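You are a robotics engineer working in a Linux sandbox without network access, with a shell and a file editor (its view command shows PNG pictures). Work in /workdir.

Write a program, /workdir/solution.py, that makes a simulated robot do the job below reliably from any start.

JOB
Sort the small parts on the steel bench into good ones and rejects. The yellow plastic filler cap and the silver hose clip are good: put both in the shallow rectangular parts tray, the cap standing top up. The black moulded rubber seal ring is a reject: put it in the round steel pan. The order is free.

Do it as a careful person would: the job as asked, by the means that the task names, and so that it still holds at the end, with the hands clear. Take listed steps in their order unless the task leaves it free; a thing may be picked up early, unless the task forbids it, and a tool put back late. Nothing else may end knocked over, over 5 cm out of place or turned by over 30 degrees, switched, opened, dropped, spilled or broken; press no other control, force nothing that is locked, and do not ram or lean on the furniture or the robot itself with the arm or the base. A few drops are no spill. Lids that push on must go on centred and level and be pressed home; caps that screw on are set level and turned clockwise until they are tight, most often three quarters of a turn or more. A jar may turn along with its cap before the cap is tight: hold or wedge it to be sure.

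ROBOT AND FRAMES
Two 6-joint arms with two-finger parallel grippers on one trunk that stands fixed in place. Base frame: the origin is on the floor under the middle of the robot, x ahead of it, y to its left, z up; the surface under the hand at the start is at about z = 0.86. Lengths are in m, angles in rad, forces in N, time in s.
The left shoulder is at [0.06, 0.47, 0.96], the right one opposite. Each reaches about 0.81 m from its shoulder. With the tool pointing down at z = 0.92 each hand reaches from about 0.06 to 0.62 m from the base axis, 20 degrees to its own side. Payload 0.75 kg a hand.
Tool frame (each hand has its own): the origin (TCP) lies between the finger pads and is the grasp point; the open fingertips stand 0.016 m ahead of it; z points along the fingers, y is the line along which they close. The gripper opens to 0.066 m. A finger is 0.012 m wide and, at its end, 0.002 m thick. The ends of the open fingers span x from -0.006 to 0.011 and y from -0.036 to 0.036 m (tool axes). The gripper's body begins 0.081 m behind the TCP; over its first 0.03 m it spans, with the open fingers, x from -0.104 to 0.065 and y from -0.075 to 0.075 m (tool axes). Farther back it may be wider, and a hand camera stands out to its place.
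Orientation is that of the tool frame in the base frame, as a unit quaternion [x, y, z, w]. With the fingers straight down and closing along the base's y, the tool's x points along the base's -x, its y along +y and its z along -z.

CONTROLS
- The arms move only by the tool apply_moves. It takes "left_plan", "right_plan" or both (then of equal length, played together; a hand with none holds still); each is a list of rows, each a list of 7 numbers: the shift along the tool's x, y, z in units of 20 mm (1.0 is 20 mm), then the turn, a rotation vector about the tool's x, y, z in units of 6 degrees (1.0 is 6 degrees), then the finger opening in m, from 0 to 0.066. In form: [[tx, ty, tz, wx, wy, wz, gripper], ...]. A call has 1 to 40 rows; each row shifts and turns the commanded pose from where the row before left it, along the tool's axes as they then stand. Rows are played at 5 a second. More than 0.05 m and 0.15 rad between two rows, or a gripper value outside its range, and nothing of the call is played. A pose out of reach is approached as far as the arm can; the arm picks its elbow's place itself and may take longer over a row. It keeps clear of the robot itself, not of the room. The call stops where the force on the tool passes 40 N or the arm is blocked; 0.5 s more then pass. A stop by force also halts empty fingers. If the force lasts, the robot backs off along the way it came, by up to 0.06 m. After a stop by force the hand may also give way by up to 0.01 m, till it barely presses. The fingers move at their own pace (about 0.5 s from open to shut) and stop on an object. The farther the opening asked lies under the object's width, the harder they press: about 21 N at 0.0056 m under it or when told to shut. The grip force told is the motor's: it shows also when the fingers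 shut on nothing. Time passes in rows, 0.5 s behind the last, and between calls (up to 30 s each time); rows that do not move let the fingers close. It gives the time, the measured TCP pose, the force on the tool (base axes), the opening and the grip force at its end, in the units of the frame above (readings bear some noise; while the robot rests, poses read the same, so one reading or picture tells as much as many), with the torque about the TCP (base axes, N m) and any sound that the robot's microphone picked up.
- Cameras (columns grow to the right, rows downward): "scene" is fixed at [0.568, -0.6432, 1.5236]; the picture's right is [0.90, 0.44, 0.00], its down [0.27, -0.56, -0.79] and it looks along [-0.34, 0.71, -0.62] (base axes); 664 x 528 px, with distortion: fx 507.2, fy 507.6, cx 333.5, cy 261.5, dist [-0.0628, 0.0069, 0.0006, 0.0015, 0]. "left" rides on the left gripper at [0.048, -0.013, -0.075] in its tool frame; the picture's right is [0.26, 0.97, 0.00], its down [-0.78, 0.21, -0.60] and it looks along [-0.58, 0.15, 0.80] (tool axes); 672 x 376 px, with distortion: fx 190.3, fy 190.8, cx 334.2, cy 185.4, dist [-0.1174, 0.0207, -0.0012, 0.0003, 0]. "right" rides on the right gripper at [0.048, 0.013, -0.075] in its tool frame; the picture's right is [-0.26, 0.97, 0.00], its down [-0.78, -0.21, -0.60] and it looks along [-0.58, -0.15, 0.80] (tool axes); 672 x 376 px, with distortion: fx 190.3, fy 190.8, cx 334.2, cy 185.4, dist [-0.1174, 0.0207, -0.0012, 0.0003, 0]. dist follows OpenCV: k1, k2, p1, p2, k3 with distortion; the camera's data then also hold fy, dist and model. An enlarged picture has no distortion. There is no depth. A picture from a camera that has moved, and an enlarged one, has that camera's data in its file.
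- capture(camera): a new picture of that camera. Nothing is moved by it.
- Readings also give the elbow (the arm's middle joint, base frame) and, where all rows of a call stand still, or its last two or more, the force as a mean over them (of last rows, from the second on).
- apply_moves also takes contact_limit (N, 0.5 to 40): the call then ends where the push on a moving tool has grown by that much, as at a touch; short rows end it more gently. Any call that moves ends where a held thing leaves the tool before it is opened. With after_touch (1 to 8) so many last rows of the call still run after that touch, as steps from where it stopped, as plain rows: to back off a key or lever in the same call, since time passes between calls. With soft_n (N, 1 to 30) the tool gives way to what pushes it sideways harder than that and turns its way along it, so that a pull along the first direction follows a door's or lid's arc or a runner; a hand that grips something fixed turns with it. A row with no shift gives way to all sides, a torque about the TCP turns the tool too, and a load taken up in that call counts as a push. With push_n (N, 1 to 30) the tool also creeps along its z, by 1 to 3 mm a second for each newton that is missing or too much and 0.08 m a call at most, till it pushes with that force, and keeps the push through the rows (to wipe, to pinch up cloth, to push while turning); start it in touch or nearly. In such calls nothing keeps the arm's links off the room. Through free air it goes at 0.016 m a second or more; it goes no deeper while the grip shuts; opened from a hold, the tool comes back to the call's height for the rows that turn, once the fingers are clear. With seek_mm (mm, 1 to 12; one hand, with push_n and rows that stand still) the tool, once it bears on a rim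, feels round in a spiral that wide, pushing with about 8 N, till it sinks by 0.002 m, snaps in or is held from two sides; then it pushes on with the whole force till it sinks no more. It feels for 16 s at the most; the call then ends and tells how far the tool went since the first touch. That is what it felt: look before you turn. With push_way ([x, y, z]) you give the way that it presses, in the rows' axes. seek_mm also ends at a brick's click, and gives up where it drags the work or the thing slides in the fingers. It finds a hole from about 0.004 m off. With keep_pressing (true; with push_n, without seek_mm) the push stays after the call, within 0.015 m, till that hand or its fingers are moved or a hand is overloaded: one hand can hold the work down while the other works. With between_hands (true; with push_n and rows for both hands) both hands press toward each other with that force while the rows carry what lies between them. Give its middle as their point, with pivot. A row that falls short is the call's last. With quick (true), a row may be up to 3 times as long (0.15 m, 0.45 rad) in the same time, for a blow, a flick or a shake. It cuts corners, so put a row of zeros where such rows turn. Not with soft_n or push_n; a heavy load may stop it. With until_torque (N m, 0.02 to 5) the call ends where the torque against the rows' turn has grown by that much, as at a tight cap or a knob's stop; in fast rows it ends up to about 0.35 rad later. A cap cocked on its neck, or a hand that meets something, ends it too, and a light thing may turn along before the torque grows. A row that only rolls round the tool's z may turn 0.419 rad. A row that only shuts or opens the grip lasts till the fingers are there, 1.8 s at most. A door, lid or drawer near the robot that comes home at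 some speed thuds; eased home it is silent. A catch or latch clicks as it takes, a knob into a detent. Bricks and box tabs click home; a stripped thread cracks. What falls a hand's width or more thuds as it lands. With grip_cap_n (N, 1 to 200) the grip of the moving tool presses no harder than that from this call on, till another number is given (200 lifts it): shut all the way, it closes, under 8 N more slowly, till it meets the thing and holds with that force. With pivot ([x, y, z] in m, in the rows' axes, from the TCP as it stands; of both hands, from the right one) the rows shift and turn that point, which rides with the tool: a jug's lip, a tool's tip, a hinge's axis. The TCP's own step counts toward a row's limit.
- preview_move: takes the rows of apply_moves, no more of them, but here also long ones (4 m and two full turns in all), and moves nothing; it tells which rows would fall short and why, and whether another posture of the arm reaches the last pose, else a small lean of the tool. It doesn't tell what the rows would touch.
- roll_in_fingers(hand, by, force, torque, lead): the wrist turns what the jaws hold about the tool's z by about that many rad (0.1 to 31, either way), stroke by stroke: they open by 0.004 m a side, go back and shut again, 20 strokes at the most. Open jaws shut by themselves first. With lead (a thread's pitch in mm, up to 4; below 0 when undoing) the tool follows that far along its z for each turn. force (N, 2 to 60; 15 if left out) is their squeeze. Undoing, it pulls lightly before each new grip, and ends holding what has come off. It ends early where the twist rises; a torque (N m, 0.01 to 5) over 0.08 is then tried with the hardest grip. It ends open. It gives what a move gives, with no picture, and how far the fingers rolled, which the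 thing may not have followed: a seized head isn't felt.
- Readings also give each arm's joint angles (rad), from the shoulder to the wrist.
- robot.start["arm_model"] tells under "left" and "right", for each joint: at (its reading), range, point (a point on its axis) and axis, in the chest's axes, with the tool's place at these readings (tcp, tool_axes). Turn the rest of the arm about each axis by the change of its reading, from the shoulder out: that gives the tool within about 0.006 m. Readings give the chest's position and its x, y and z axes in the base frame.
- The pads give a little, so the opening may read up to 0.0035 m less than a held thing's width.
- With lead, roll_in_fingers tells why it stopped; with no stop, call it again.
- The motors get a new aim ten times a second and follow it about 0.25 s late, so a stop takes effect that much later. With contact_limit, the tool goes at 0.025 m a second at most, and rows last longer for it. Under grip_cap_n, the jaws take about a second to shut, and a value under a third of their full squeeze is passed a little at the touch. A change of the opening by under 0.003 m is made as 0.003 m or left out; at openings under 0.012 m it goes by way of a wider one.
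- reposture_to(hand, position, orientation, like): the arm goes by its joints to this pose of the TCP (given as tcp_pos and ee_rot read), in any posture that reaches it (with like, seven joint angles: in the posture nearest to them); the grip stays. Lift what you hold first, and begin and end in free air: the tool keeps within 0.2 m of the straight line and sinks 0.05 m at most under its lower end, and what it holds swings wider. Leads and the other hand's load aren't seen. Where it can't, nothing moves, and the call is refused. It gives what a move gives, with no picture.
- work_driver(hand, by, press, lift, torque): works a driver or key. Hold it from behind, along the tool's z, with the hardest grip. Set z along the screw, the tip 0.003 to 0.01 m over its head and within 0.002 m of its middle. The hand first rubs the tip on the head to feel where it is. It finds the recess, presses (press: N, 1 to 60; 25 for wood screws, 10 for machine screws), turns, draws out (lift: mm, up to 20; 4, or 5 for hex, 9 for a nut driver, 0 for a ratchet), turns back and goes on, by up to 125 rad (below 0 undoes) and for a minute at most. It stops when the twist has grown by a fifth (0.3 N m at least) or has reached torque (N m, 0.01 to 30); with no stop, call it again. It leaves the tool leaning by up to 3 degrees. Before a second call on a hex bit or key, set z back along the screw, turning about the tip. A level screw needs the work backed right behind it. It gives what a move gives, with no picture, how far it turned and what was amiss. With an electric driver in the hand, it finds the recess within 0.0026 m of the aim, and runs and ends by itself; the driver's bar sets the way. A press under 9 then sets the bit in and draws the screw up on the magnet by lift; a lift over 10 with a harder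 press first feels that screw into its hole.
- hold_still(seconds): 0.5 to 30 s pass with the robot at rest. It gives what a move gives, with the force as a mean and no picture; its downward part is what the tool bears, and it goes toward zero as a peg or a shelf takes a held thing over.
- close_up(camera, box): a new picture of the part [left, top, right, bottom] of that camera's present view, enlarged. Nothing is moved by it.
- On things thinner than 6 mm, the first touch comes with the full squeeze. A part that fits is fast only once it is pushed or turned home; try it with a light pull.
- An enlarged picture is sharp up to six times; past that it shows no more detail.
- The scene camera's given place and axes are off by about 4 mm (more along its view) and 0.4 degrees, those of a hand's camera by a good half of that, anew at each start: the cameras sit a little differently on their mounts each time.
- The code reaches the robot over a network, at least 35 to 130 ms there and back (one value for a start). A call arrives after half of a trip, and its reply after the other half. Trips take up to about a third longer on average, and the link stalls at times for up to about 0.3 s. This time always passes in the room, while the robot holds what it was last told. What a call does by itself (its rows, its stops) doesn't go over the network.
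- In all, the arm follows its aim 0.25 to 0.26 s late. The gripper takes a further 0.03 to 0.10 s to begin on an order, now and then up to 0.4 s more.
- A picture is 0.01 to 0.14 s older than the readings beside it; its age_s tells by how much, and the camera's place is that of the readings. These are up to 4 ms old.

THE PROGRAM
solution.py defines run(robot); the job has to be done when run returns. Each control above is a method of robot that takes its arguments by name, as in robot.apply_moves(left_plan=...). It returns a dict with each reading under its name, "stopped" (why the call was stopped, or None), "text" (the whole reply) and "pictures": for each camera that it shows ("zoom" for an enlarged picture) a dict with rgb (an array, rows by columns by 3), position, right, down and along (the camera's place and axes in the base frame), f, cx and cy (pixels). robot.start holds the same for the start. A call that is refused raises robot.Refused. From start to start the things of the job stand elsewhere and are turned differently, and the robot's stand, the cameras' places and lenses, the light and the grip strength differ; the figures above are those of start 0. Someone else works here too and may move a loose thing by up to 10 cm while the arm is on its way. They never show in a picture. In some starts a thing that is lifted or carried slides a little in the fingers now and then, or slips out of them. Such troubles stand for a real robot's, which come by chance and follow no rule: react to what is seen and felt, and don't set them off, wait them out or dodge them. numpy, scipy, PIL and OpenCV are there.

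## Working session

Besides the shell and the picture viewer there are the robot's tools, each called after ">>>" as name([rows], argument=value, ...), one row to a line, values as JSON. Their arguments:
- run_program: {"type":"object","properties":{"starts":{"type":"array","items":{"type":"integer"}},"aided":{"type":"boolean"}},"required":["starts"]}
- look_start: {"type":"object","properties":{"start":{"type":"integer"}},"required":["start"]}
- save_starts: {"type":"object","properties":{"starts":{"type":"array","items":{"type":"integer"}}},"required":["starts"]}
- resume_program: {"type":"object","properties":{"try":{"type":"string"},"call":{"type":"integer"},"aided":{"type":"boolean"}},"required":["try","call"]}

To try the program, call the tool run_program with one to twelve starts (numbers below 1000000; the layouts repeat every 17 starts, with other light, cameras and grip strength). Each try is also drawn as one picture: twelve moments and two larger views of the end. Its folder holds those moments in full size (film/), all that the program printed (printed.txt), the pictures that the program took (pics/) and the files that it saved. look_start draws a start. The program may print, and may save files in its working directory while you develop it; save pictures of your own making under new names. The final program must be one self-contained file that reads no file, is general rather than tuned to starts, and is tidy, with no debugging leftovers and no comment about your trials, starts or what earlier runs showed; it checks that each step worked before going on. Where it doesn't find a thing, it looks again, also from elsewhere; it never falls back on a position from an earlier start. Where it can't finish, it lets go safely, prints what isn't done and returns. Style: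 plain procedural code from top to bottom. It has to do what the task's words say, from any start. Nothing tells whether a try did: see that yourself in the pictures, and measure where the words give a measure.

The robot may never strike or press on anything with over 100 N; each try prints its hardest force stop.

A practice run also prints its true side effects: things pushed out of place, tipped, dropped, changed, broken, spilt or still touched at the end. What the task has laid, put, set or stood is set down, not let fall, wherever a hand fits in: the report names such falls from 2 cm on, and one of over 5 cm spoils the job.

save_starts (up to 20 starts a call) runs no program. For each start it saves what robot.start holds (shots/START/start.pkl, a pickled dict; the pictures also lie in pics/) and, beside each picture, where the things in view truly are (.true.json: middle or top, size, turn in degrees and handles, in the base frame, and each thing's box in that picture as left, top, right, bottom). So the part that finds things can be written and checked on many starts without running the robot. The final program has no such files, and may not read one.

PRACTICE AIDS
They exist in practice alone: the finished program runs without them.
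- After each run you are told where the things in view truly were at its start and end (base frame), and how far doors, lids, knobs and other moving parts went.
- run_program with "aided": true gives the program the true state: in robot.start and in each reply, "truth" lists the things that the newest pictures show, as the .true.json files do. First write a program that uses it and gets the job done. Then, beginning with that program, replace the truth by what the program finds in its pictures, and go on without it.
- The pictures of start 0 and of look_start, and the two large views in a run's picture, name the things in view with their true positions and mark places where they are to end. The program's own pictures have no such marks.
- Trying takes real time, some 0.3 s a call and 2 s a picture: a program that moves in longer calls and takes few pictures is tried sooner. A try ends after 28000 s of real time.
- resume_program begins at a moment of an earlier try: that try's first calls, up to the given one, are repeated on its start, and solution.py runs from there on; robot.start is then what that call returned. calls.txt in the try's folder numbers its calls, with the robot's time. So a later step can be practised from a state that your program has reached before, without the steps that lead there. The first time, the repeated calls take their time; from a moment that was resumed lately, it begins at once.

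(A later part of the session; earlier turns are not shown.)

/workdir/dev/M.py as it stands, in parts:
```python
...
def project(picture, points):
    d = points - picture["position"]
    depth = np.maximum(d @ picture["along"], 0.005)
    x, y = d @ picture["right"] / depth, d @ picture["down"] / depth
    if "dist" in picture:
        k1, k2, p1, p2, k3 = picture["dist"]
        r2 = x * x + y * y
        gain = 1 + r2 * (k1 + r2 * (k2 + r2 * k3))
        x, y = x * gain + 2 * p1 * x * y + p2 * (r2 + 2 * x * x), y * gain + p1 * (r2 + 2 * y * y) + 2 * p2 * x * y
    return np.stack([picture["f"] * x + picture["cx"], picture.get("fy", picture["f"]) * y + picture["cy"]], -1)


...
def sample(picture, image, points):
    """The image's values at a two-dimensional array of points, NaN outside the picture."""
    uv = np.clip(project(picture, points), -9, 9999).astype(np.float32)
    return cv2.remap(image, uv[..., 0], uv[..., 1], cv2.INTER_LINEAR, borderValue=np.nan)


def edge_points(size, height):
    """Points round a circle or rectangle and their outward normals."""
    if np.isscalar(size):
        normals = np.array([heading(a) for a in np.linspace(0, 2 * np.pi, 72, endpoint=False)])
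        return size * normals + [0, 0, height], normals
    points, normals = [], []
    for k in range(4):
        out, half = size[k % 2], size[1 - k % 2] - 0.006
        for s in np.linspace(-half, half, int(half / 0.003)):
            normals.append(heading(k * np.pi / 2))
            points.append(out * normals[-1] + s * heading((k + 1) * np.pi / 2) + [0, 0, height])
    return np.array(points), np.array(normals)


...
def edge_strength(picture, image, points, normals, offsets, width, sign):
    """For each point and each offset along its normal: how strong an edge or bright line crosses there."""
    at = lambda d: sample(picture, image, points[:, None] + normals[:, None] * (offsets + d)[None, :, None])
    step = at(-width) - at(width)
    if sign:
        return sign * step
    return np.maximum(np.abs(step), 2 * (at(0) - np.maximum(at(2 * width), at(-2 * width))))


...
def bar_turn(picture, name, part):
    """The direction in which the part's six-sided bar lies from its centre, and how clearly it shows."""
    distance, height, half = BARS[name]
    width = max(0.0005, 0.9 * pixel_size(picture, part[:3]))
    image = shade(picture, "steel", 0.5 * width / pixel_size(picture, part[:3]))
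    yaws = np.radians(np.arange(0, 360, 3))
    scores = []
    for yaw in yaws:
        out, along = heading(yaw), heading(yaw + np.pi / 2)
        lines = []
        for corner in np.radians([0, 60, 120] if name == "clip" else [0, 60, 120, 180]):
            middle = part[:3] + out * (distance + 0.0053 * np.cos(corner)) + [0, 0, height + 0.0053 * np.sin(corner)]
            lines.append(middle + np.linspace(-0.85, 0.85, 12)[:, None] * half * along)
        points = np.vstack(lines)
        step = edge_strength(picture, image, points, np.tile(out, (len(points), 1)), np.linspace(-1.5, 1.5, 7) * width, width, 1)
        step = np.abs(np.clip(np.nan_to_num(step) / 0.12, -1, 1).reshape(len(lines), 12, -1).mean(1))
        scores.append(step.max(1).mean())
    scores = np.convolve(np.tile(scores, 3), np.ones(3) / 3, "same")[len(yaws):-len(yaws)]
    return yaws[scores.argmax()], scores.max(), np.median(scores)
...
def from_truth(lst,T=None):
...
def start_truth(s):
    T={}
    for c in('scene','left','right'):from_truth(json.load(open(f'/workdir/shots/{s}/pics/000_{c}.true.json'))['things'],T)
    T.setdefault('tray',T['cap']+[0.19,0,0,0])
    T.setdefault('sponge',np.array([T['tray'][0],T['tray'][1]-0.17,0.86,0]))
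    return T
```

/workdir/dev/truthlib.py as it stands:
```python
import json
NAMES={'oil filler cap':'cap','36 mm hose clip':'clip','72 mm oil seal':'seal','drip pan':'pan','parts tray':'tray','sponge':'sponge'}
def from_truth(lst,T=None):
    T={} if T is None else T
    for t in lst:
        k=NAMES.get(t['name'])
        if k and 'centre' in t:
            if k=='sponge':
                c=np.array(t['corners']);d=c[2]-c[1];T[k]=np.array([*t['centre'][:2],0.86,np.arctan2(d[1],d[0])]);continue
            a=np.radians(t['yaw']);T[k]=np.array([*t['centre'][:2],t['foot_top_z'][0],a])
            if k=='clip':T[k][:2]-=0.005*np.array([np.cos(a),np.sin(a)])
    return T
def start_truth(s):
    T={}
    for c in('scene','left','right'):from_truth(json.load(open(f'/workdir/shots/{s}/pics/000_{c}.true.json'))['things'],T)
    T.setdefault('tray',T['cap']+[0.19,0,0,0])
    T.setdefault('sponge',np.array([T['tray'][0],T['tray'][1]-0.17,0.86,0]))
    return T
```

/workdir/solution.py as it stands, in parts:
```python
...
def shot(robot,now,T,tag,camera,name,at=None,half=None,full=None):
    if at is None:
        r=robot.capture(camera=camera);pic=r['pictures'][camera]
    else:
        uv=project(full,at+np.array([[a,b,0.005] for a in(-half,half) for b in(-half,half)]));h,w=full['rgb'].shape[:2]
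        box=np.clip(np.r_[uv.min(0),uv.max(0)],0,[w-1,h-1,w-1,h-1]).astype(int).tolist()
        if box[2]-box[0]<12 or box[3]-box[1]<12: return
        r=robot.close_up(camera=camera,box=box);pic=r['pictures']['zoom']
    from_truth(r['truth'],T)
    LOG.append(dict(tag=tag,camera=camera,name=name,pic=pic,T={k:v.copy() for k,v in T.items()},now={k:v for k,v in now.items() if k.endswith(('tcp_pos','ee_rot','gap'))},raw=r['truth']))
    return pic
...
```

View /tmp/a.png

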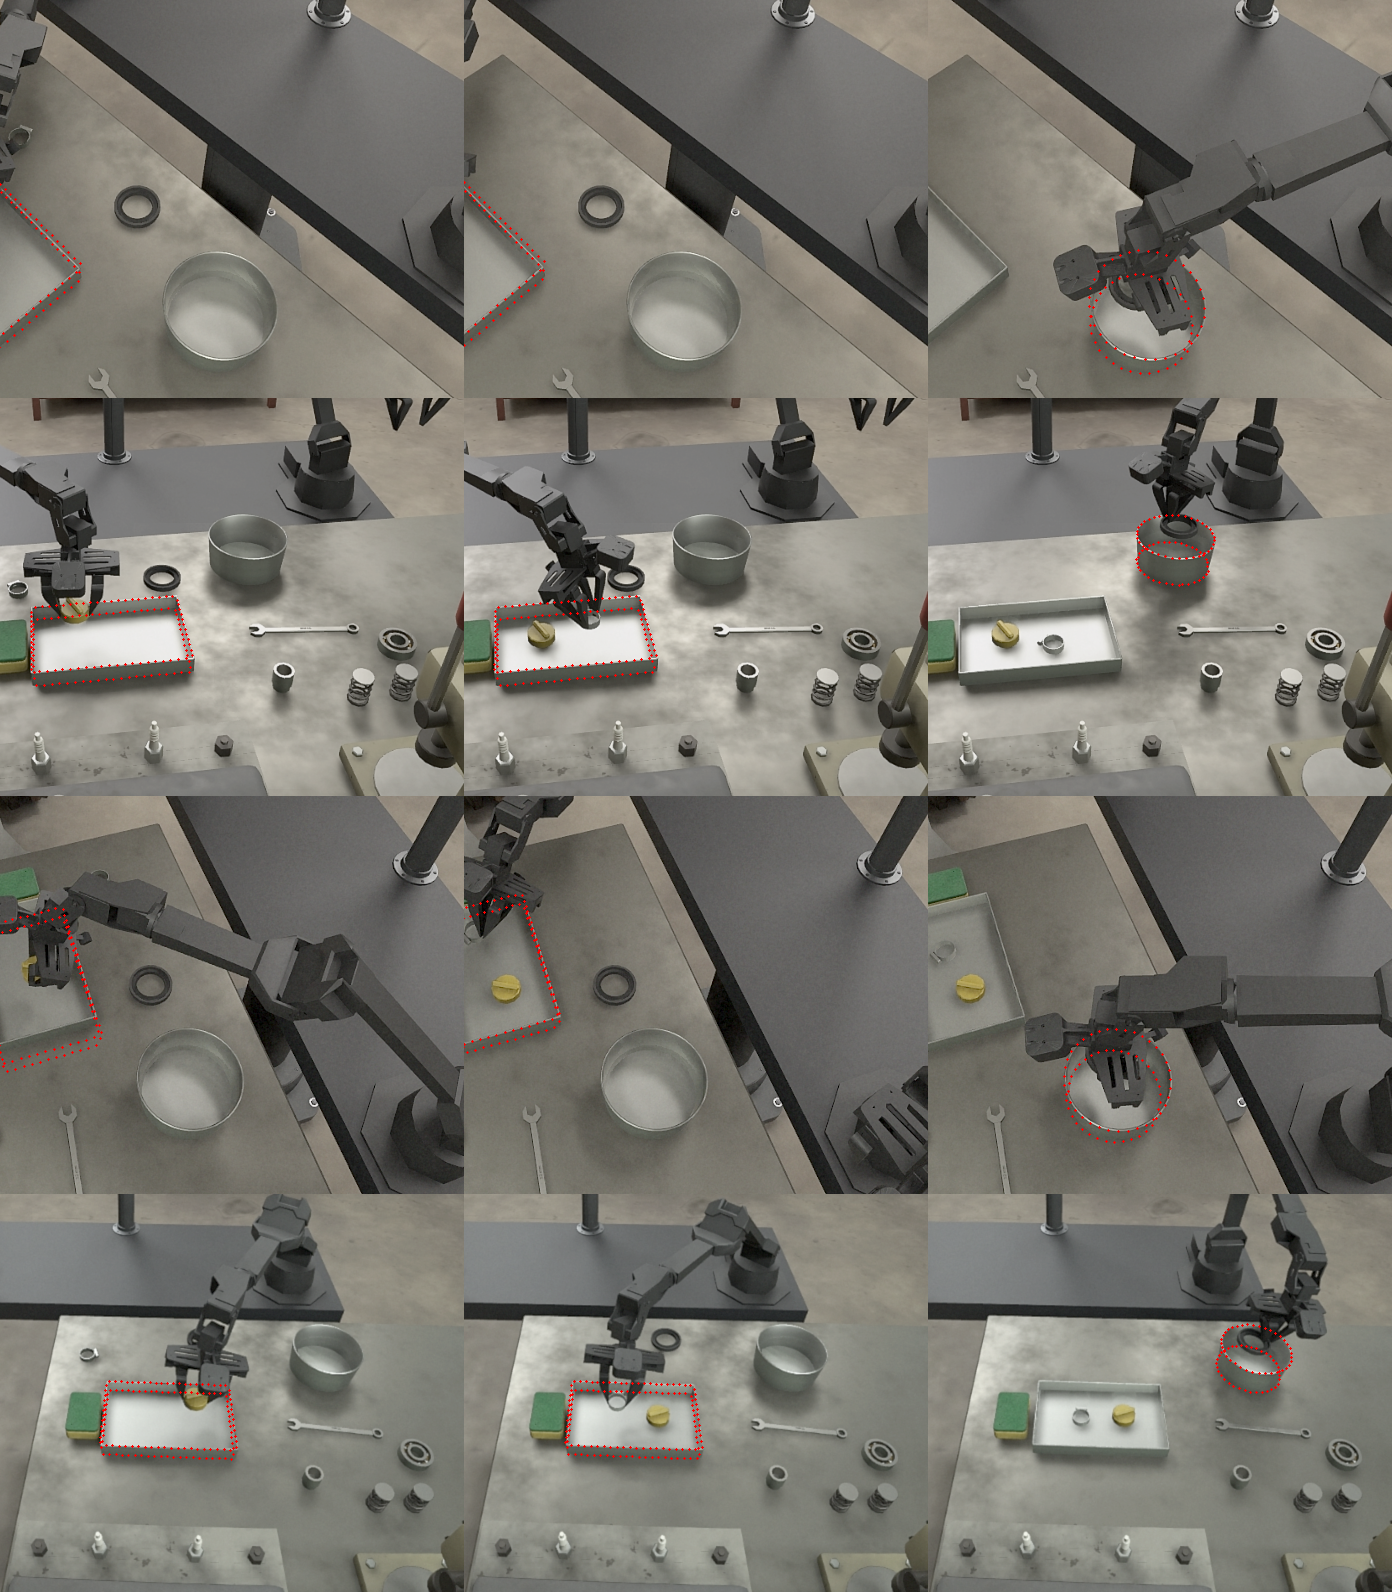

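```bash
cd /workdir/dev; cat > p1_head.py <<'E'
"""Sorts the filler cap and the hose clip into the parts tray and the seal ring into the pan.

A thing is kept as [x, y, z of its foot, yaw] and a stance of a hand as [x, y, z, yaw, lean], in the
base frame. The scene camera finds the things; the hand's own camera then takes out the arm's error.
"""
import cv2
import numpy as np
from scipy.spatial.transform import Rotation

BENCH = 0.86
BENCH_MIDDLE, BENCH_HALF = np.array([0.47, 0.06, BENCH]), (0.28, 0.54)
SHOULDER = {"left": np.array([0.06, 0.47, 0.96]), "right": np.array([0.06, -0.47, 0.96])}
WRIST_TO_TCP = 0.2
ARM_REACH = 0.597
FULL_GAP = 0.066
VIEW_HEIGHT = 0.085
ROUNDS = 14

GOAL = {"cap": "tray", "clip": "tray", "seal": "pan"}
HALF_SIDES = {"tray": np.array([0.13, 0.08]), "sponge": np.array([0.045, 0.03])}
RADIUS = {"cap": 0.024, "clip": 0.018, "seal": 0.036, "pan": 0.076}
HEIGHT = {"cap": 0.026, "clip": 0.012, "seal": 0.010, "pan": 0.065, "tray": 0.030, "sponge": 0.032}
WALL_HEIGHT = {"cap": 0.015, "clip": 0.012, "seal": 0.010}
HELD_GAP = {"cap": (0.038, 0.052), "clip": (0.027, 0.052), "seal": (0.004, 0.017)}
FLOOR_THICKNESS = 0.003

# Level edges of each thing, the clearest first: radius or half sides, height, where it shows (1 on the side
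# that faces the camera, -1 on the far side, 0 all round) and its step from inside out (1 down, -1 up, 0 either).
EDGES = {
    "pan": [(0.0755, 0.065, 0, 0), (0.072, 0.0, 1, 0), (0.069, 0.003, -1, 0)],
    "tray": [((0.1295, 0.0795), 0.030, 0, 0), ((0.13, 0.08), 0.0, 1, 0), ((0.128, 0.078), 0.003, -1, 0)],
    "sponge": [((0.044, 0.029), 0.032, -1, 1), ((0.045, 0.03), 0.024, 1, 1)],
    "cap": [(0.0234, 0.0, 1, 1), (0.0234, 0.0142, -1, 1)],
    "seal": [(0.0356, 0.010, 0, 0), (0.032, 0.010, 0, -1), (0.0237, 0.0, -1, 1), (0.0237, 0.009, 1, 1),
             (0.0356, 0.0, 1, -1)],
    "clip": [(0.0172, 0.012, 0, 0), (0.0177, 0.0, 1, 0), (0.0167, 0.0, -1, 0)],
}
# The share of a thing's edges that has to show for it to count as found, and the share that leaves no doubt.
LEAST_PROOF = {"pan": 0.42, "tray": 0.42, "sponge": 0.5, "cap": 0.55, "seal": 0.56, "clip": 0.64}
SURE_PROOF = 0.78
# The cap's rib and the clip's screw housing: distance from the centre, height of the axis, half length.
BARS = {"cap": (0.0, 0.021, 0.018), "clip": (0.021, 0.006, 0.011)}


# ---------------------------------------------------------------- geometry

def heading(yaw):
    return np.array([np.cos(yaw), np.sin(yaw), 0.0])


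def wrap(angle):
    return (angle + np.pi) % (2 * np.pi) - np.pi


def circle(count):
    return np.array([heading(a) for a in np.linspace(0, 2 * np.pi, count, endpoint=False)])


def shifted(things, shift):
    return {name: thing + [*shift, 0] for name, thing in things.items()}


def without(things, name):
    return {other: thing for other, thing in things.items() if other != name}


def outside_by(name, thing, points):
    """Horizontal distance of points from a thing's outline, negative inside."""
    c, s = np.cos(thing[3]), np.sin(thing[3])
    local = (np.asarray(points)[..., :2] - thing[:2]) @ np.array([[c, -s], [s, c]])
    if name in HALF_SIDES:
        return (np.abs(local) - HALF_SIDES[name]).max(-1)
    distance = np.linalg.norm(local, axis=-1) - RADIUS[name]
    if name == "clip":
        distance = np.minimum(distance, (np.abs(local - [0.023, 0]) - [0.005, 0.011]).max(-1))
    return distance


def lies_in(things, name, vessel):
    return name in things and vessel in things and outside_by(vessel, things[vessel], things[name]) < 0.008 - RADIUS[name]


def clearance(points, things):
    """The least room between each set of points and the things."""
    room = np.full(points.shape[:-2], 1.0)
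    for name, thing in things.items():
        aside = outside_by(name, thing, points)
        if name in GOAL.values():
            aside = np.abs(aside + 0.002) - 0.002
        above = points[..., 2] - thing[2] - HEIGHT[name]
        room = np.minimum(room, np.maximum(aside, above).min(-1))
    return room


def tool_axes(yaw, lean):
    """The tool pointing down and leaning forward, with its camera's side turned away from the heading."""
    return Rotation.from_euler("ZY", [yaw, -lean]).as_matrix() @ np.diag([-1.0, 1.0, -1.0])


def azimuth(hand, point):
    return np.arctan2(point[1] - SHOULDER[hand][1], point[0] - SHOULDER[hand][0])


def stretch(hand, tcp, axes):
    return np.linalg.norm(tcp - WRIST_TO_TCP * axes[:, 2] - SHOULDER[hand], axis=-1)


def gripper_points(gap):
    """Points on the fingers and on the front of the gripper's body, in tool axes."""
    points = [(x, y, -0.081) for x in (-0.03, 0.04) for y in np.linspace(-0.075, 0.075, 9)]
    points += [(x, y, -0.078) for x in (-0.104, -0.07, 0.052, 0.065) for y in (-0.025, 0, 0.025)]
    for back in np.linspace(0, 0.09, 16):
        near, far = np.interp(back, [0, 0.066], [0.011, 0.034]), np.interp(back, [0, 0.066], [-0.004, -0.018])
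        thickness = np.interp(back, [0, 0.046], [0.003, 0.022])
        points += [(x, side * (gap / 2 + thickness), 0.016 - back) for x in (near, far) for side in (1, -1)]
    return np.array(points)


def tcp_for(name, foot, axes, shift):
    """Where the TCP is when the pads hold the part by its wall and the fingertips reach down to its foot."""
    tip_depth = max(-axes[2] @ [x, 0, 0.016] for x in (0.0, 0.009))
    pad = axes @ [0.004, shift, 0]
    pad += axes[:, 2] * (WALL_HEIGHT[name] / 2 - tip_depth - pad[2]) / axes[2, 2]
    return foot + [-pad[0], -pad[1], tip_depth]


def stance_for(grip, foot, yaw):
    tcp = tcp_for(grip["name"], foot[:3], tool_axes(yaw, grip["lean"]), grip["shift"])
    return np.array([*tcp, yaw, grip["lean"]])


def raised(stance, height, back=0.0):
    return stance + [*([0, 0, height] - back * heading(stance[3])), 0, 0]


def view_stance(stance):
    """Drawn back along the fingers to above everything on the bench, where the camera shows the part whole."""
    return raised(stance, VIEW_HEIGHT, VIEW_HEIGHT * np.tan(stance[4]))
E
cat > p2_see.py <<'E'


# ---------------------------------------------------------------- seeing

def project(picture, points):
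    d = points - picture["position"]
    depth = np.maximum(d @ picture["along"], 0.005)
    x, y = d @ picture["right"] / depth, d @ picture["down"] / depth
    if "dist" in picture:
        k1, k2, p1, p2, k3 = picture["dist"]
        r2 = x * x + y * y
        gain = 1 + r2 * (k1 + r2 * (k2 + r2 * k3))
        x, y = x * gain + 2 * p1 * x * y + p2 * (r2 + 2 * x * x), y * gain + p1 * (r2 + 2 * y * y) + 2 * p2 * x * y
    return np.stack([picture["f"] * x + picture["cx"], picture.get("fy", picture["f"]) * y + picture["cy"]], -1)


def pixel_size(picture, point):
    return np.linalg.norm(point - picture["position"]) / picture["f"]


def shade(picture, name, blur):
    """The picture in the one channel that shows this thing best: yellowness, greenness or brightness."""
    rgb = cv2.GaussianBlur(picture["rgb"].astype(np.float32), (0, 0), max(blur, 0.5)) + 8
    r, g, b = rgb.transpose(2, 0, 1)
    if name == "cap":
        return 2 * (np.minimum(r, 1.15 * g) - b) / rgb.max(2)
    if name == "sponge":
        return 2 * (g - np.maximum(r, b)) / rgb.max(2)
    return np.log(rgb.mean(2))


def sample(picture, image, points):
    """The image's values at a two-dimensional array of points, NaN outside the picture."""
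    uv = np.clip(project(picture, points), -9, 9999).astype(np.float32)
    return cv2.remap(image, uv[..., 0], uv[..., 1], cv2.INTER_LINEAR, borderValue=np.nan)


def edge_points(size, height):
    """Points round a circle or rectangle and their outward normals."""
    if np.isscalar(size):
        return size * circle(72) + [0, 0, height], circle(72)
    points, normals = [], []
    for k in range(4):
        out, half = size[k % 2], size[1 - k % 2] - 0.006
        for s in np.linspace(-half, half, int(half / 0.003)):
            normals.append(heading(k * np.pi / 2))
            points.append(out * normals[-1] + s * heading((k + 1) * np.pi / 2) + [0, 0, height])
    return np.array(points), np.array(normals)


def candidates(picture, name, centre, half, count, apart):
    """[x, y, z, yaw, score] of the places in a window of a level surface where the thing's edges match best."""
    size = np.max(EDGES[name][0][0])
    cell = max(size / 45, 0.5 * pixel_size(picture, centre), 0.0006)
    pad = int(1.25 * size / cell) + 2
    xs, ys = [c + cell * np.arange(-int(h / cell) - pad, int(h / cell) + pad + 1) for c, h in zip(centre, half)]
    image = shade(picture, name, 0.5 * cell / pixel_size(picture, centre))
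    fields = []
    for _, height, _, _ in EDGES[name]:
        grid = np.stack(np.broadcast_arrays(xs[None], ys[:, None], centre[2] + height), -1)
        gy, gx = np.nan_to_num(np.gradient(sample(picture, image, grid)))
        field = cv2.GaussianBlur(np.dstack([gx * gx - gy * gy, 2 * gx * gy, gx * gx + gy * gy]), (0, 0), 1.0)
        fields.append(field[..., :2] / (field[..., 2:] + 0.025 ** 2))
    best, best_yaw = np.full(fields[0].shape[:2], -9.0), np.zeros(fields[0].shape[:2])
    for yaw in np.radians(np.arange(0, 180, 3)) if name in HALF_SIDES else [0.0]:
        axes = Rotation.from_euler("z", yaw).as_matrix()
        score = 0
        for field, (outline, height, side, _) in zip(fields, EDGES[name]):
            points, normals = (v @ axes.T for v in edge_points(outline, height))
            shown = side * (normals @ (picture["position"] - centre)) >= 0
            cols, rows = np.round(points[shown, :2] / cell).astype(int).T + pad
            nx, ny = normals[shown, :2].T
            for k, weights in enumerate([nx * nx - ny * ny, 2 * nx * ny]):
                kernel = np.zeros((2 * pad + 1, 2 * pad + 1), np.float32)
                np.add.at(kernel, (rows, cols), weights / len(points))
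                score = score + cv2.filter2D(field[..., k], -1, kernel)
        best_yaw[score > best] = yaw
        best = np.maximum(best, score)
    best, best_yaw, xs, ys = best[pad:-pad, pad:-pad], best_yaw[pad:-pad, pad:-pad], xs[pad:-pad], ys[pad:-pad]
    found = []
    for _ in range(count):
        row, col = np.unravel_index(best.argmax(), best.shape)
        found.append(np.array([xs[col], ys[row], centre[2], best_yaw[row, col], best[row, col]]))
        best[np.hypot(xs[None] - xs[col], ys[:, None] - ys[row]) < apart] = -9
    return found


def edge_strength(picture, image, points, normals, offsets, width, sign):
    """For each point and each offset along its normal: how strong an edge or bright line crosses there."""
    def at(distance):
        return sample(picture, image, points[:, None] + normals[:, None] * (offsets + distance)[None, :, None])
    step = at(-width) - at(width)
    if sign:
        return np.nan_to_num(sign * step)
    return np.nan_to_num(np.maximum(np.abs(step), 2 * (at(0) - np.maximum(at(2 * width), at(-2 * width)))))


def fit(picture, name, guess, loose):
    """Draws the thing's edges onto those in the picture; if loose, its height and tilt may change too."""
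    centre, axes = guess[:3].copy(), Rotation.from_euler("z", guess[3]).as_matrix()
    pixel = pixel_size(picture, centre)
    width = max(0.0006, 0.9 * pixel)
    image = shade(picture, name, 0.5 * width / pixel)
    stiffness = np.diag(np.array([0.01, 0.01, *([0.008, 0.06, 0.06] if loose else [1e-5] * 3), 0.1]) ** -2)
    total = np.zeros(6)
    for span in (4, 4, 3, 3, 2, 2, 1.5, 1.5):
        offsets = np.linspace(-span, span, 25) * width
        rows, misses, weights, proofs = [], [], [], []
        for outline, height, side, sign in EDGES[name]:
            points, normals = (v @ axes.T for v in edge_points(outline, height))
            points += centre
            shown = side * np.sum(normals * (picture["position"] - points), 1) >= 0
            if not shown.any():
                continue
            points, normals = points[shown], normals[shown]
            along = np.cross(axes[:, 2], normals)
            strength = edge_strength(picture, image, points, normals, offsets, width, sign)
            peak = strength.argmax(1)
            seen = points + normals * offsets[peak, None]
            across = np.cross(picture["position"] - seen, along)
            across /= np.linalg.norm(across, axis=1, keepdims=True)
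            rows.append(np.hstack([across, np.cross(points - centre, across)]))
            misses.append(np.sum(across * (seen - points), 1))
            weights.append(np.clip(strength.max(1) / 0.12, 0, 1) * (peak > 0) * (peak < len(offsets) - 1))
            lengthwise = np.abs(edge_strength(picture, image, seen, along, np.zeros(1), width, 1)[:, 0])
            proofs.append(np.clip((strength.max(1) - 1.5 * lengthwise) / (0.2 if sign else 0.08), 0, 1) * (weights[-1] > 0))
        rows, misses, weights = np.vstack(rows), np.concatenate(misses), np.concatenate(weights)
        change = np.zeros(6)
        for _ in range(4):
            trust = weights / (1 + ((misses - rows @ change) / (0.3 * span * width)) ** 2) / (2 * width) ** 2
            change = np.linalg.solve(rows.T @ (rows * trust[:, None]) + stiffness, rows.T @ (trust * misses) - stiffness @ total)
        total += change
        centre += change[:3]
        axes = Rotation.from_rotvec(change[3:]).as_matrix() @ axes
    return dict(thing=np.array([*centre, np.arctan2(axes[1, 0], axes[0, 0])]), up=axes[:, 2], picture=picture,
                proof=(proofs[0].mean() + np.concatenate(proofs).mean()) / 2)


def best_fit(picture, name, centre, half, loose):
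    levels = np.linspace(-0.012, 0.012, 7) if loose else [0.0]
    apart = np.max(EDGES[name][0][0]) / 8
    guesses = [guess for level in levels for guess in candidates(picture, name, centre + [0, 0, level], (half, half), 4, apart)]
    guesses.sort(key=lambda guess: -guess[4])
    return max((fit(picture, name, guess, loose) for guess in guesses[:4]), key=lambda match: match["proof"])


def bar_turn(picture, name, part):
    """The direction in which the part's six-sided bar lies from its centre, and how clearly it shows."""
    distance, height, half = BARS[name]
    width = max(0.0005, 0.9 * pixel_size(picture, part[:3]))
    image = shade(picture, None, 0.5 * width / pixel_size(picture, part[:3]))
    corners = np.radians([0, 60, 120] if distance else [0, 60, 120, 180])
    yaws = np.radians(np.arange(0, 360, 3))
    scores = []
    for yaw in yaws:
        out, line = heading(yaw), np.linspace(-0.85, 0.85, 12)[:, None] * half * heading(yaw + np.pi / 2)
        points = np.vstack([part[:3] + line + out * (distance + 0.0053 * np.cos(c)) + [0, 0, height + 0.0053 * np.sin(c)]
                            for c in corners])
        step = edge_strength(picture, image, points, np.tile(out, (len(points), 1)), np.linspace(-1.5, 1.5, 7) * width, width, 1)
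        scores.append(np.abs(np.clip(step / 0.12, -1, 1).reshape(len(corners), 12, -1).mean(1)).max(1).mean())
    scores = (np.roll(scores, 1) + scores + np.roll(scores, -1)) / 3
    return yaws[scores.argmax()], scores.max()


def capture(robot, camera):
    return robot.capture(camera=camera)["pictures"][camera]


def enlarge(robot, camera, overview, name, centre, margin):
    """A close-up of the thing's surroundings, or the overview itself where these lie outside it."""
    ring = centre + (np.linalg.norm(EDGES[name][0][0]) + margin) * circle(12)
    uv = project(overview, np.vstack([ring, ring + [0, 0, HEIGHT[name]]]))
    corner = np.array(overview["rgb"].shape[1::-1]) - 1
    first, last = np.clip(uv.min(0), 0, corner), np.clip(uv.max(0), 0, corner)
    if (last - first).min() < 16:
        return overview
    return robot.close_up(camera=camera, box=[int(v) for v in (*first, *last)])["pictures"]["zoom"]


def find(robot, camera, name, centre, half, known, overview):
    """Tries the likeliest places of a window in close-ups; gives the match that shows the thing best, or None."""
    best = None
    margin = np.max(EDGES[name][0][0]) / 4 + 0.006
    for guess in candidates(overview, name, centre, half, 8 if name == "clip" else 3, margin + 0.01):
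        if any(outside_by(other, known[other], guess) < 0 for other in known if other in GOAL):
            continue
        picture = enlarge(robot, camera, overview, name, guess[:3], margin + 0.012)
        match = best_fit(picture, name, guess[:3], margin, camera != "scene")
        trace("cand", camera=camera, name=name, guess=guess, match=match)
        if match["proof"] > (best["proof"] if best else LEAST_PROOF[name]):
            best = match
        if match["proof"] > SURE_PROOF:
            break
    if best and name == "clip":
        best["thing"][3] = bar_turn(best["picture"], name, best["thing"])[0]
    return best


def look(robot, hand, name, centre, half):
    """The match of a thing that should lie near this point under the hand, or None."""
    picture = capture(robot, hand)
    if name in GOAL:
        picture = enlarge(robot, hand, picture, name, centre, half)
    match = best_fit(picture, name, centre, half, True)
    trace("look", camera=hand, name=name, guess=centre, match=match)
    return match if match["proof"] > LEAST_PROOF[name] else None
E
cat > p3_plan.py <<'E'


# ---------------------------------------------------------------- planning

def grips(name, part, yaw):
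    """The ways to hold a part at this yaw: shift of its centre along the tool's y, gripped width, cost."""
    if name == "cap":
        return [(0.0, 0.046, 0.0)]
    if name == "seal":
        return [(0.030, 0.012, 0.0), (-0.030, 0.012, 0.0)]
    across = np.sin(part[3] - yaw)
    if abs(across) < 0.5:
        return [(0.0, 0.035, 2 * across ** 2)]
    if abs(across) > 0.97:
        return [(-0.005 * np.sign(across), 0.046, 0.7)]
    return []


def crowding(room, wanted):
    return 3 * np.clip(1 - room / wanted, 0, None) ** 2 + 1e4 * np.clip(0.002 - room, 0, None)


def strain(hand, tcp, axes, rise):
    reach = stretch(hand, tcp + [0, 0, rise], axes)
    return np.where(reach < ARM_REACH, np.clip((reach - 0.55) / 0.035, 0, None) ** 2, np.inf)


def best_grips(name, things, hand, lean):
    """For this hand and lean, the best yaw for each way to hold the part."""
    part, others = things[name], without(things, name)
    best = {}
    for turn in np.radians(np.arange(-100, 101, 10)):
        yaw = azimuth(hand, part) + turn
        axes = tool_axes(yaw, lean)
        for shift, width, cost in grips(name, part, yaw):
            tcp = tcp_for(name, part[:3], axes, shift)
            gap = min(width + 0.021, FULL_GAP)
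            room = clearance(tcp + gripper_points(gap) @ axes.T, others)
            cost += 4 * lean ** 2 + 0.25 * turn ** 2 + crowding(room, 0.02) + strain(hand, tcp, axes, 0.06)
            if cost < best.get(shift, {"cost": np.inf})["cost"]:
                best[shift] = dict(name=name, hand=hand, lean=lean, yaw=yaw, shift=shift, width=width, gap=gap, cost=cost)
    return list(best.values())


def spots_in(goal, things):
    """A grid of places on the floor of the tray or pan, or on the part of the bench that both hands reach."""
    if goal == "bench":
        centre, yaw, half, step = np.array([0.36, 0.0, BENCH]), 0.0, (0.06, 0.12), 0.02
    else:
        centre, yaw, step = things[goal][:3] + [0, 0, FLOOR_THICKNESS], things[goal][3], 0.01
        half = HALF_SIDES[goal] - 0.04 if goal in HALF_SIDES else (0.02, 0.02)
    along, across = np.meshgrid(*[np.arange(-h, h + 0.001, step) for h in half])
    return centre + along.reshape(-1, 1) * heading(yaw) + across.reshape(-1, 1) * heading(yaw + np.pi / 2)


def place_costs(grip, goal, things):
    """For each spot of the goal: the cost of setting the part down there from this grip, and the best yaw."""
    name, hand = grip["name"], grip["hand"]
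    spots, others = spots_in(goal, things), without(things, name)
    part_room = clearance(spots[:, None] + circle(16) * (0.028 if name == "clip" else RADIUS[name]), others)
    shape = gripper_points(grip["width"] + 0.012)
    costs, yaws = np.full(len(spots), np.inf), np.zeros(len(spots))
    for turn in np.radians(np.arange(-90, 91, 15)):
        yaw = azimuth(hand, spots.mean(0)) + turn
        axes = tool_axes(yaw, grip["lean"])
        tcps = tcp_for(name, spots, axes, grip["shift"])
        cost = 0.25 * turn ** 2 + strain(hand, tcps, axes, 0.02)
        able = np.isfinite(cost)
        room = np.minimum(part_room[able], clearance(tcps[able, None] + shape @ axes.T, others))
        cost[able] += crowding(room - 0.006, 0.022)
        yaws[cost < costs] = yaw
        costs = np.minimum(costs, cost)
    if goal == "bench":
        costs += 300 * spots[:, 1] ** 2
        for vessel in set(GOAL.values()) & set(things):
            costs[outside_by(vessel, things[vessel], spots) < 0] = np.inf
    return costs, yaws


def plan(name, goal, things, bias, leave_room):
    """The cheapest grip that both takes the part and sets it down in the goal, or None."""
    views = {hand: shifted(things, bias[hand]) for hand in SHOULDER}
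    options = [grip for hand in SHOULDER for lean in np.radians(np.arange(0, 46, 5))
               for grip in best_grips(name, views[hand], hand, lean)]
    if not options:
        return None
    costs = np.array([grip["cost"] + place_costs(grip, goal, views[grip["hand"]])[0] for grip in options])
    reserve = 0.0
    if leave_room:
        spots = spots_in(goal, things)
        apart = np.linalg.norm(spots[:, None] - spots, axis=-1) > 0.075
        reserve = np.minimum(np.where(apart, costs.min(0), np.inf).min(1), 100)
    option, spot = np.unravel_index((costs + reserve).argmin(), costs.shape)
    if np.isinf(costs[option, spot]):
        return None
    return dict(options[option], goal=goal, reserve=reserve, total=costs[option, spot])


def next_job(todo, things, bias):
    """The plan for the part that is easiest now; one that no hand can bring all the way goes by the bench."""
    jobs = []
    for name in todo:
        if name not in things or GOAL[name] not in things:
            continue
        job = plan(name, GOAL[name], things, bias, sum(GOAL[other] == GOAL[name] for other in todo) > 1)
        if job is None or job["total"] > 60:
            relay = plan(name, "bench", things, bias, False)
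            if relay and (job is None or relay["total"] + 60 < job["total"]):
                job = dict(relay, total=relay["total"] + 60)
        if job:
            jobs.append(job)
    return min(jobs, key=lambda job: job["total"], default=None)


def best_place(job, things):
    """The spot in the goal and the hand's stance there, or None where it is out of reach."""
    costs, yaws = place_costs(job, job["goal"], things)
    index = (costs + job["reserve"]).argmin()
    if np.isinf(costs[index]):
        return None
    spot = spots_in(job["goal"], things)[index]
    return spot, stance_for(job, spot, yaws[index])


def carry_height(job, start, end, things):
    """How far above the two stances the part and the gripper pass clear of everything between them."""
    ring = circle(12) * (RADIUS[job["name"]] + 0.03)
    points = []
    for stance in np.linspace(start, end, 40):
        axes = tool_axes(*stance[3:])
        foot = stance[:3] - tcp_for(job["name"], np.zeros(3), axes, job["shift"])
        points += [foot + ring, stance[:3] + gripper_points(job["width"]) @ axes.T]
    points, others = np.vstack(points), without(things, job["name"])
    for height in np.arange(0.03, 0.1, 0.005):
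        if clearance(points + [0, 0, height], others) > 0.024:
            break
    return height
E
cat > p4_move.py <<'E'


# ---------------------------------------------------------------- moving

def pose_of(now, hand):
    return np.array(now[hand + "_tcp_pos"]), Rotation.from_quat(now[hand + "_ee_rot"]).as_matrix()


def stance_of(now, hand):
    tcp, axes = pose_of(now, hand)
    outward = azimuth(hand, tcp)
    yaw = outward + wrap(np.arctan2(-axes[0, 1], axes[1, 1]) - outward)
    return np.array([*tcp, yaw, np.arctan2(axes[:, 2] @ heading(yaw), -axes[2, 2])])


def gap_of(now, hand):
    return float(np.clip(now[hand + "_finger_gap"], 0, FULL_GAP))


def within_reach(hand, stance):
    """The stance, drawn toward the shoulder as far as the arm needs."""
    stance, axes = np.array(stance, float), tool_axes(*stance[3:])
    back = heading(azimuth(hand, stance[:3] - WRIST_TO_TCP * axes[:, 2]))
    for _ in range(150):
        if stretch(hand, stance[:3], axes) < ARM_REACH:
            break
        stance[:3] -= 0.002 * back
    return stance


def go(robot, now, hand, stance, gap, step):
    """Plays the way from where the hand is read to be to the stance; false if the robot stopped it."""
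    here, axes = pose_of(now, hand)
    start = stance_of(now, hand)
    count = int(np.ceil(max(np.linalg.norm(stance[:3] - here) / step, np.linalg.norm(stance[3:] - start[3:]) / 0.1, 1)))
    rows = []
    for between in np.linspace(start, stance, count + 1)[1:]:
        there, next_axes = within_reach(hand, between)[:3], tool_axes(*between[3:])
        shift, turn = axes.T @ (there - here), Rotation.from_matrix(axes.T @ next_axes).as_rotvec()
        pieces = int(max(np.linalg.norm(shift) / 0.048, np.linalg.norm(turn) / 0.145)) + 1
        rows += [[*(shift / pieces / 0.02).tolist(), *(np.degrees(turn) / pieces / 6).tolist(), float(gap)]] * pieces
        here, axes = there, next_axes
    for first in range(0, len(rows), 40):
        now.update(robot.apply_moves(**{hand + "_plan": rows[first:first + 40]}))
        if now["stopped"]:
            return False
    return True


def move(robot, now, hand, stance, gap, tolerance=0.012, step=0.025):
    """Goes to the stance and makes up for what the soft joints fall short; true if the hand got there."""
    stance = within_reach(hand, stance)
    stops = 0
    for _ in range(5):
        stops += not go(robot, now, hand, stance, gap, step)
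        off = stance_of(now, hand) - stance
        miss = np.linalg.norm(off[:3]) + 0.05 * np.linalg.norm(off[3:])
        if miss < tolerance or stops > 2:
            break
    return miss < tolerance + 0.01


def set_gap(robot, now, hand, gap):
    now.update(robot.apply_moves(**{hand + "_plan": [[0, 0, 0, 0, 0, 0, float(min(gap, FULL_GAP))]] * 3}))


def rise(robot, now, hand, level, gap):
    """Lifts the hand straight up to the level, slowly at first."""
    stance = stance_of(now, hand)
    for height, step in ((min(0.04, level - stance[2]), 0.012), (level - stance[2], 0.025)):
        if stance_of(now, hand)[2] < stance[2] + height - 0.006:
            move(robot, now, hand, raised(stance, height), gap, step=step)


def touch_down(robot, now, hand, stance, gap):
    """Lowers the hand onto the stance till it no longer follows; gives how far above it that is."""
    lag = 0.0
    for _ in range(36):
        here = stance_of(now, hand)
        step = 0.003 if lag else np.clip(0.6 * (here[2] - stance[2] - 0.002), 0.003, 0.015)
        aim = here + 0.7 * (within_reach(hand, raised(stance, here[2] - step - stance[2])) - here)
        aim[2] = here[2] - step
        stopped = not go(robot, now, hand, aim, gap, 0.008)
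        above = stance_of(now, hand)[2] - stance[2]
        sunk = here[2] - stance[2] - above
        lag = lag + step - sunk if sunk < 0.3 * step and not stopped else 0.0
        if lag > (0.0045 if above < 0.006 else 0.016):
            go(robot, now, hand, raised(stance_of(now, hand), 0.8 * lag), gap, 0.008)
            break
        if above < -0.025:
            break
    return above


def park(robot, now, hand):
    """Takes the empty hand up and to its own side, out of the scene camera's view of the bench."""
    side = np.sign(SHOULDER[hand][1])
    stance = np.array([0.26, 0.53 * side, 1.12, 0.3 * side, 0.0])
    if np.linalg.norm(stance_of(now, hand)[:3] - stance[:3]) > 0.04:
        rise(robot, now, hand, 0.975, gap_of(now, hand))
        move(robot, now, hand, stance, FULL_GAP, 0.03, 0.035)
E
cat > p5_job.py <<'E'


# ---------------------------------------------------------------- the job

def search_by_hand(robot, now, name, things):
    """Looks for a thing from above with the hand cameras: first in the vessels, then over the bench."""
    places = [things[vessel][:3] for vessel in ("pan", "tray") if vessel in things and name in GOAL]
    places += [np.array([x, y, BENCH]) for y in (0.36, 0.12, -0.12, -0.36) for x in (0.32, 0.5)]
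    hand = None
    for place in places:
        nearer = "left" if place[1] > 0 else "right"
        if hand not in (None, nearer):
            park(robot, now, hand)
        hand = nearer
        stance = np.array([*place[:2], 1.06, azimuth(hand, place), 0.0])
        move(robot, now, hand, raised(stance, 0.0, 0.02), FULL_GAP, 0.03, 0.035)
        match = find(robot, hand, name, place, (0.13, 0.15), things, capture(robot, hand))
        if match:
            break
    park(robot, now, hand)
    return match and match["thing"] - [0, 0, match["thing"][2] - BENCH, 0]


def survey(robot, now, earlier, placed):
    """Where the things are now, with both hands out of the way."""
    for hand in SHOULDER:
        park(robot, now, hand)
    overview = capture(robot, "scene")
    things = {}
    for name in EDGES:
        match = find(robot, "scene", name, BENCH_MIDDLE, BENCH_HALF, things, overview)
        if match:
            things[name] = match["thing"]
        elif name in placed or name in earlier and name not in GOAL:
            things[name] = placed.get(name, earlier.get(name))
    for name in ("pan", "tray", *GOAL):
        if name not in things:
            thing = search_by_hand(robot, now, name, things)
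            if thing is not None:
                things[name] = thing
    for name in GOAL:
        if lies_in(things, name, "tray") or lies_in(things, name, "pan"):
            things[name][2] = BENCH + FLOOR_THICKNESS
    return things


def holds(now, job):
    least, most = HELD_GAP[job["name"]]
    return least < gap_of(now, job["hand"]) < most


def pick_up(robot, now, job, things, bias):
    """Homes in on the part with the hand's camera and grips it; false if it isn't there or isn't held."""
    name, hand, gap = job["name"], job["hand"], job["gap"]
    foot = things[name][:3] + bias[hand]
    if not move(robot, now, hand, view_stance(stance_for(job, foot, job["yaw"])), gap, 0.012, 0.03):
        return False
    match = look(robot, hand, name, foot, 0.035)
    if not match:
        return False
    bias[hand] = match["thing"][:3] - things[name][:3]
    stance = stance_for(job, match["thing"], job["yaw"])
    if np.linalg.norm(match["thing"][:2] - foot[:2]) > 0.022 or np.linalg.norm(within_reach(hand, stance) - stance) > 0.003:
        return False
    if not move(robot, now, hand, raised(stance, HEIGHT[name] + 0.012), gap, 0.007, 0.02):
        return False
    match = look(robot, hand, name, match["thing"][:3], 0.012)
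    if not match:
        return False
    bias[hand] = match["thing"][:3] - things[name][:3]
    above = touch_down(robot, now, hand, stance_for(job, match["thing"], job["yaw"]), gap)
    trace("touch", above=above)
    if above > 0.007:
        return False
    set_gap(robot, now, hand, 0.0)
    trace("grip", gap=gap_of(now, hand))
    return holds(now, job)


def carry(robot, now, job, stance, things):
    """Lifts the part and brings it over the stance; false if it didn't get there."""
    hand, start = job["hand"], stance_of(now, job["hand"])
    start[2] = stance[2]
    above = raised(stance, carry_height(job, start, stance, things))
    rise(robot, now, hand, above[2], 0.0)
    return holds(now, job) and move(robot, now, hand, above, 0.0, 0.009, 0.02) and holds(now, job)


def let_go(robot, now, hand):
    gap = min(gap_of(now, hand) + 0.014, FULL_GAP)
    set_gap(robot, now, hand, gap)
    rise(robot, now, hand, BENCH + 0.016 + VIEW_HEIGHT, gap)


def put_down(robot, now, job, things, bias):
    """Sets the held part down in its goal and gives where the hand's camera then sees it, or None."""
    name, hand, goal = job["name"], job["hand"], job["goal"]
    origin = stance_of(now, hand)
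    seen = shifted(things, bias[hand])
    place = best_place(job, seen)
    arrived = place and carry(robot, now, job, place[1], seen)
    if arrived and goal == "pan":
        match = look(robot, hand, goal, seen[goal][:3], 0.04)
        if match:
            bias[hand] = match["thing"][:3] - things[goal][:3]
            seen = shifted(things, bias[hand])
            place = best_place(job, seen)
        arrived = place and carry(robot, now, job, place[1], seen)
    if arrived:
        above = touch_down(robot, now, hand, place[1], 0.0)
        trace("set", above=above, gap=gap_of(now, hand))
        arrived = above < 0.016
    if not arrived:
        trace("failed", held=holds(now, job))
        if holds(now, job):
            carry(robot, now, job, origin, seen)
            touch_down(robot, now, hand, origin, 0.0)
        let_go(robot, now, hand)
        return None
    let_go(robot, now, hand)
    move(robot, now, hand, view_stance(place[1]), FULL_GAP, 0.015)
    match = look(robot, hand, name, place[0], 0.025)
    return match and match["thing"] - [*bias[hand], 0]


def run(robot):
    now = dict(robot.start)
    bias = {hand: np.zeros(3) for hand in SHOULDER}
    things, placed = {}, {}
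    for remaining in range(ROUNDS, -1, -1):
        things = survey(robot, now, things, placed)
        todo = [name for name in GOAL if not lies_in(things, name, GOAL[name])]
        trace("survey", things=things)
        job = next_job(todo, things, bias) if remaining else None
        if job is None:
            break
        trace("job", job=job)
        placed.pop(job["name"], None)
        if not pick_up(robot, now, job, things, bias):
            trace("nopick")
            let_go(robot, now, job["hand"])
            continue
        thing = put_down(robot, now, job, things, bias)
        if thing is not None:
            placed[job["name"]] = thing
    for name in todo:
        print(f"Not done: the {name} is not in the {GOAL[name]}.")
    if not todo:
        print("Done: the cap and the clip are in the tray, the seal is in the pan.")
E
cat > devtail.py <<'E'


import pickle as _pk
_LOG=[];_TR=[];_S={'T':{},'raw':[],'t':0,'now':{}}
def trace(tag,**k):
    T={a:b.copy() for a,b in _S['T'].items()}
    _LOG.append(dict(tag=tag,T=T,raw=_S['raw'],t=_S['t'],now=dict(_S['now']),**{a:(dict((c,d.copy() if hasattr(d,'copy') else d) for c,d in b.items()) if isinstance(b,dict) else b) for a,b in k.items()}))
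    r=lambda v:np.round(np.asarray(v)*1000).astype(int).tolist()
    if tag in('cand','look'):
        m=k['match'];n=k['name'];s=f"{k['camera']} {n} p={m['proof']:.2f} at {r(m['thing'][:3])} d={r(m['thing'][:3]-k['guess'][:3])} tilt {np.degrees(np.arccos(min(1,m['up'][2]))):.0f}"
        if n in T:s+=f" true-err {r(m['thing'][:3]-T[n][:3])}"
    elif tag=='survey':s=' '.join(f"{n}{r(t[:2])}"+(f"e{r(t[:2]-T[n][:2])}" if n in T else '')+(f"y{np.degrees(wrap(t[3]-T[n][3])):.0f}" if n=='clip' and n in T else '') for n,t in k['things'].items())
    elif tag=='job':j=k['job'];s=f"{j['name']}->{j['goal']} {j['hand']} lean {np.degrees(j['lean']):.0f} yaw {np.degrees(j['yaw']):.0f} shift {j['shift']} cost {j['cost']:.1f} total {j['total']:.1f}"
    else:s=' '.join(f"{a}={round(b*1000,1) if isinstance(b,float) else b}" for a,b in k.items())
    _TR.append(f"@{_S['t']} {tag.upper()} {s}")
class _Spy:
    def __init__(s,r):s.r=r;s.start=r.start;s.Refused=r.Refused;from_truth(r.start.get('truth',[]),_S['T'])
    def __getattr__(s,a):
        def f(**k):
            o=getattr(s.r,a)(**k)
            if 't' in o:_S['t']=o['t']
            if a in('capture','close_up'):
                if 'truth' in o:from_truth(o['truth'],_S['T']);_S['raw']=o['truth']
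                if a=='capture':_LOG.append(dict(tag='capture',camera=k['camera'],pic=o['pictures'][k['camera']],T={x:y.copy() for x,y in _S['T'].items()},raw=_S['raw'],t=_S['t'],now=dict(_S['now'])))
            elif a=='apply_moves':
                _S['now']={x:y for x,y in o.items() if x.endswith(('tcp_pos','ee_rot','gap'))}
                h='left' if 'left_plan' in k else 'right'
                _TR.append(f"    {o['t']} {h} n={len(k[h+'_plan'])} {o[h+'_tcp_pos']} gap {o[h+'_finger_gap']} F {o[h+'_wrist_force']} {'STOP '+str(o['stopped']) if o['stopped'] else ''} {'SHORT' if 'out of reach' in o['text'] else ''}")
            return o
        return f
_run=run
def run(robot):
    try:_run(_Spy(robot))
    finally:
        _pk.dump(_LOG,open('log.pkl','wb'));open('trace.txt','w').write('\n'.join(_TR)+'\n')
E
cat > mk.sh <<'E'
cd /workdir/dev
cat p1_head.py p2_see.py p3_plan.py p4_move.py p5_job.py > core.py
(cat core.py truthlib.py; echo 'def trace(*a,**k):pass') > M.py
cat core.py truthlib.py devtail.py $1 > ../solution.py
E
sh mk.sh
cat > t_plan2.py <<'E'
from M import *
import time
for s in range(17):
    T=start_truth(s);bias={h:np.zeros(3) for h in SHOULDER};o=f'{s:2d}';t0=time.time()
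    for r in range(4):
        todo=[n for n in GOAL if not lies_in(T,n,GOAL[n])]
        if not todo:break
        j=next_job(todo,T,bias);spot,st=best_place(j,T);s0=stance_for(j,T[j['name']],j['yaw']);ax=tool_axes(*st[3:])
        room=clearance(st[:3]+gripper_points(j['width']+0.012)@ax.T,without(T,j['name']))
        o+=f" | {j['name']} {j['hand'][0]} {np.degrees(j['lean']):2.0f} c{j['total']:4.1f} r{stretch(j['hand'],s0[:3],tool_axes(*s0[3:]))*1000:.0f}/{stretch(j['hand'],st[:3],ax)*1000:.0f} room{room*1000:3.0f} h{carry_height(j,s0,st,T)*1000:.0f}"
        T[j['name']]=np.array([*spot,T[j['name']][3]+st[3]-j['yaw']])
    print(o,'%.1fs'%(time.time()-t0))
E
python t_plan2.py
```

```text
 0 | clip r 10 c 0.3 r368/548 room 25 h60 | seal l  5 c 0.9 r525/383 room 18 h90 | cap r 20 c 1.0 r420/562 room 21 h55 3.3s
 1 | seal l  0 c 0.9 r506/403 room 16 h90 | cap l 30 c 2.3 r460/571 room 17 h55 | clip r 35 c 3.7 r424/584 room 17 h60 1.7s
 2 | cap l 10 c 0.6 r456/558 room 22 h55 | seal l  0 c 0.9 r401/379 room 18 h90 | clip l 30 c 1.7 r537/559 room 20 h60 2.1s
 3 | cap r  0 c 0.0 r417/541 room 27 h55 | clip r  5 c 0.4 r349/557 room 23 h55 | seal l 15 c 1.8 r548/415 room 13 h90 4.5s
 4 | seal l  0 c 0.9 r537/462 room 17 h90 | cap r 35 c 5.1 r465/585 room  9 h55 | clip r 45 c 5.8 r361/586 room 10 h60 1.6s
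 5 | seal l  0 c 0.9 r402/402 room 18 h90 | cap l 20 c 1.5 r457/566 room 19 h55 | clip l 35 c 2.8 r540/566 room 16 h55 2.4s
 6 | cap r  0 c 0.0 r417/541 room 27 h55 | clip r  5 c 0.5 r375/557 room 23 h60 | seal l 15 c 2.6 r569/362 room 13 h90 3.4s
 7 | seal l  5 c 0.9 r534/456 room 18 h90 | cap r 35 c 5.1 r465/585 room  9 h55 | clip r 45 c 5.8 r351/586 room 10 h60 1.5s
 8 | seal l  5 c 1.1 r545/465 room 18 h90 | clip r 25 c 2.3 r388/575 room 17 h55 | cap r 35 c 3.7 r428/588 room 18 h55 1.8s
 9 | clip r 10 c 0.3 r384/548 room 25 h60 | seal l  0 c 0.9 r529/420 room 18 h90 | cap r 20 c 1.0 r420/562 room 21 h55 3.2s
10 | seal l  0 c 0.9 r489/394 room 19 h90 | cap l 20 c 1.5 r457/566 room 19 h55 | clip l 35 c 2.9 r551/566 room 16 h60 2.0s
11 | clip r 10 c 0.3 r354/548 room 25 h55 | seal l  0 c 0.9 r534/369 room 17 h90 | cap r 20 c 1.0 r420/562 room 21 h55 3.2s
12 | cap r 10 c 0.4 r456/553 room 24 h55 | seal l  5 c 0.9 r524/417 room 17 h90 | clip r 25 c 1.5 r356/560 room 23 h55 3.3s
13 | clip l 10 c 0.5 r498/554 room 24 h55 | seal l  0 c 0.9 r394/350 room 16 h90 | cap l 20 c 1.2 r428/569 room 21 h55 2.9s
14 | cap l 10 c 0.6 r464/558 room 22 h55 | seal l  0 c 0.9 r426/333 room 18 h90 | clip l 35 c 3.1 r553/531 room 18 h60 3.0s
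15 | cap r  5 c 0.1 r399/532 room 26 h55 | clip r 10 c 1.2 r448/546 room 21 h55 | seal l 15 c 2.6 r567/358 room 13 h90 3.5s
16 | clip r 10 c 0.3 r355/548 room 25 h55 | seal l  5 c 0.9 r536/349 room 17 h90 | cap r 25 c 1.3 r402/555 room 20 h55 3.1s
```

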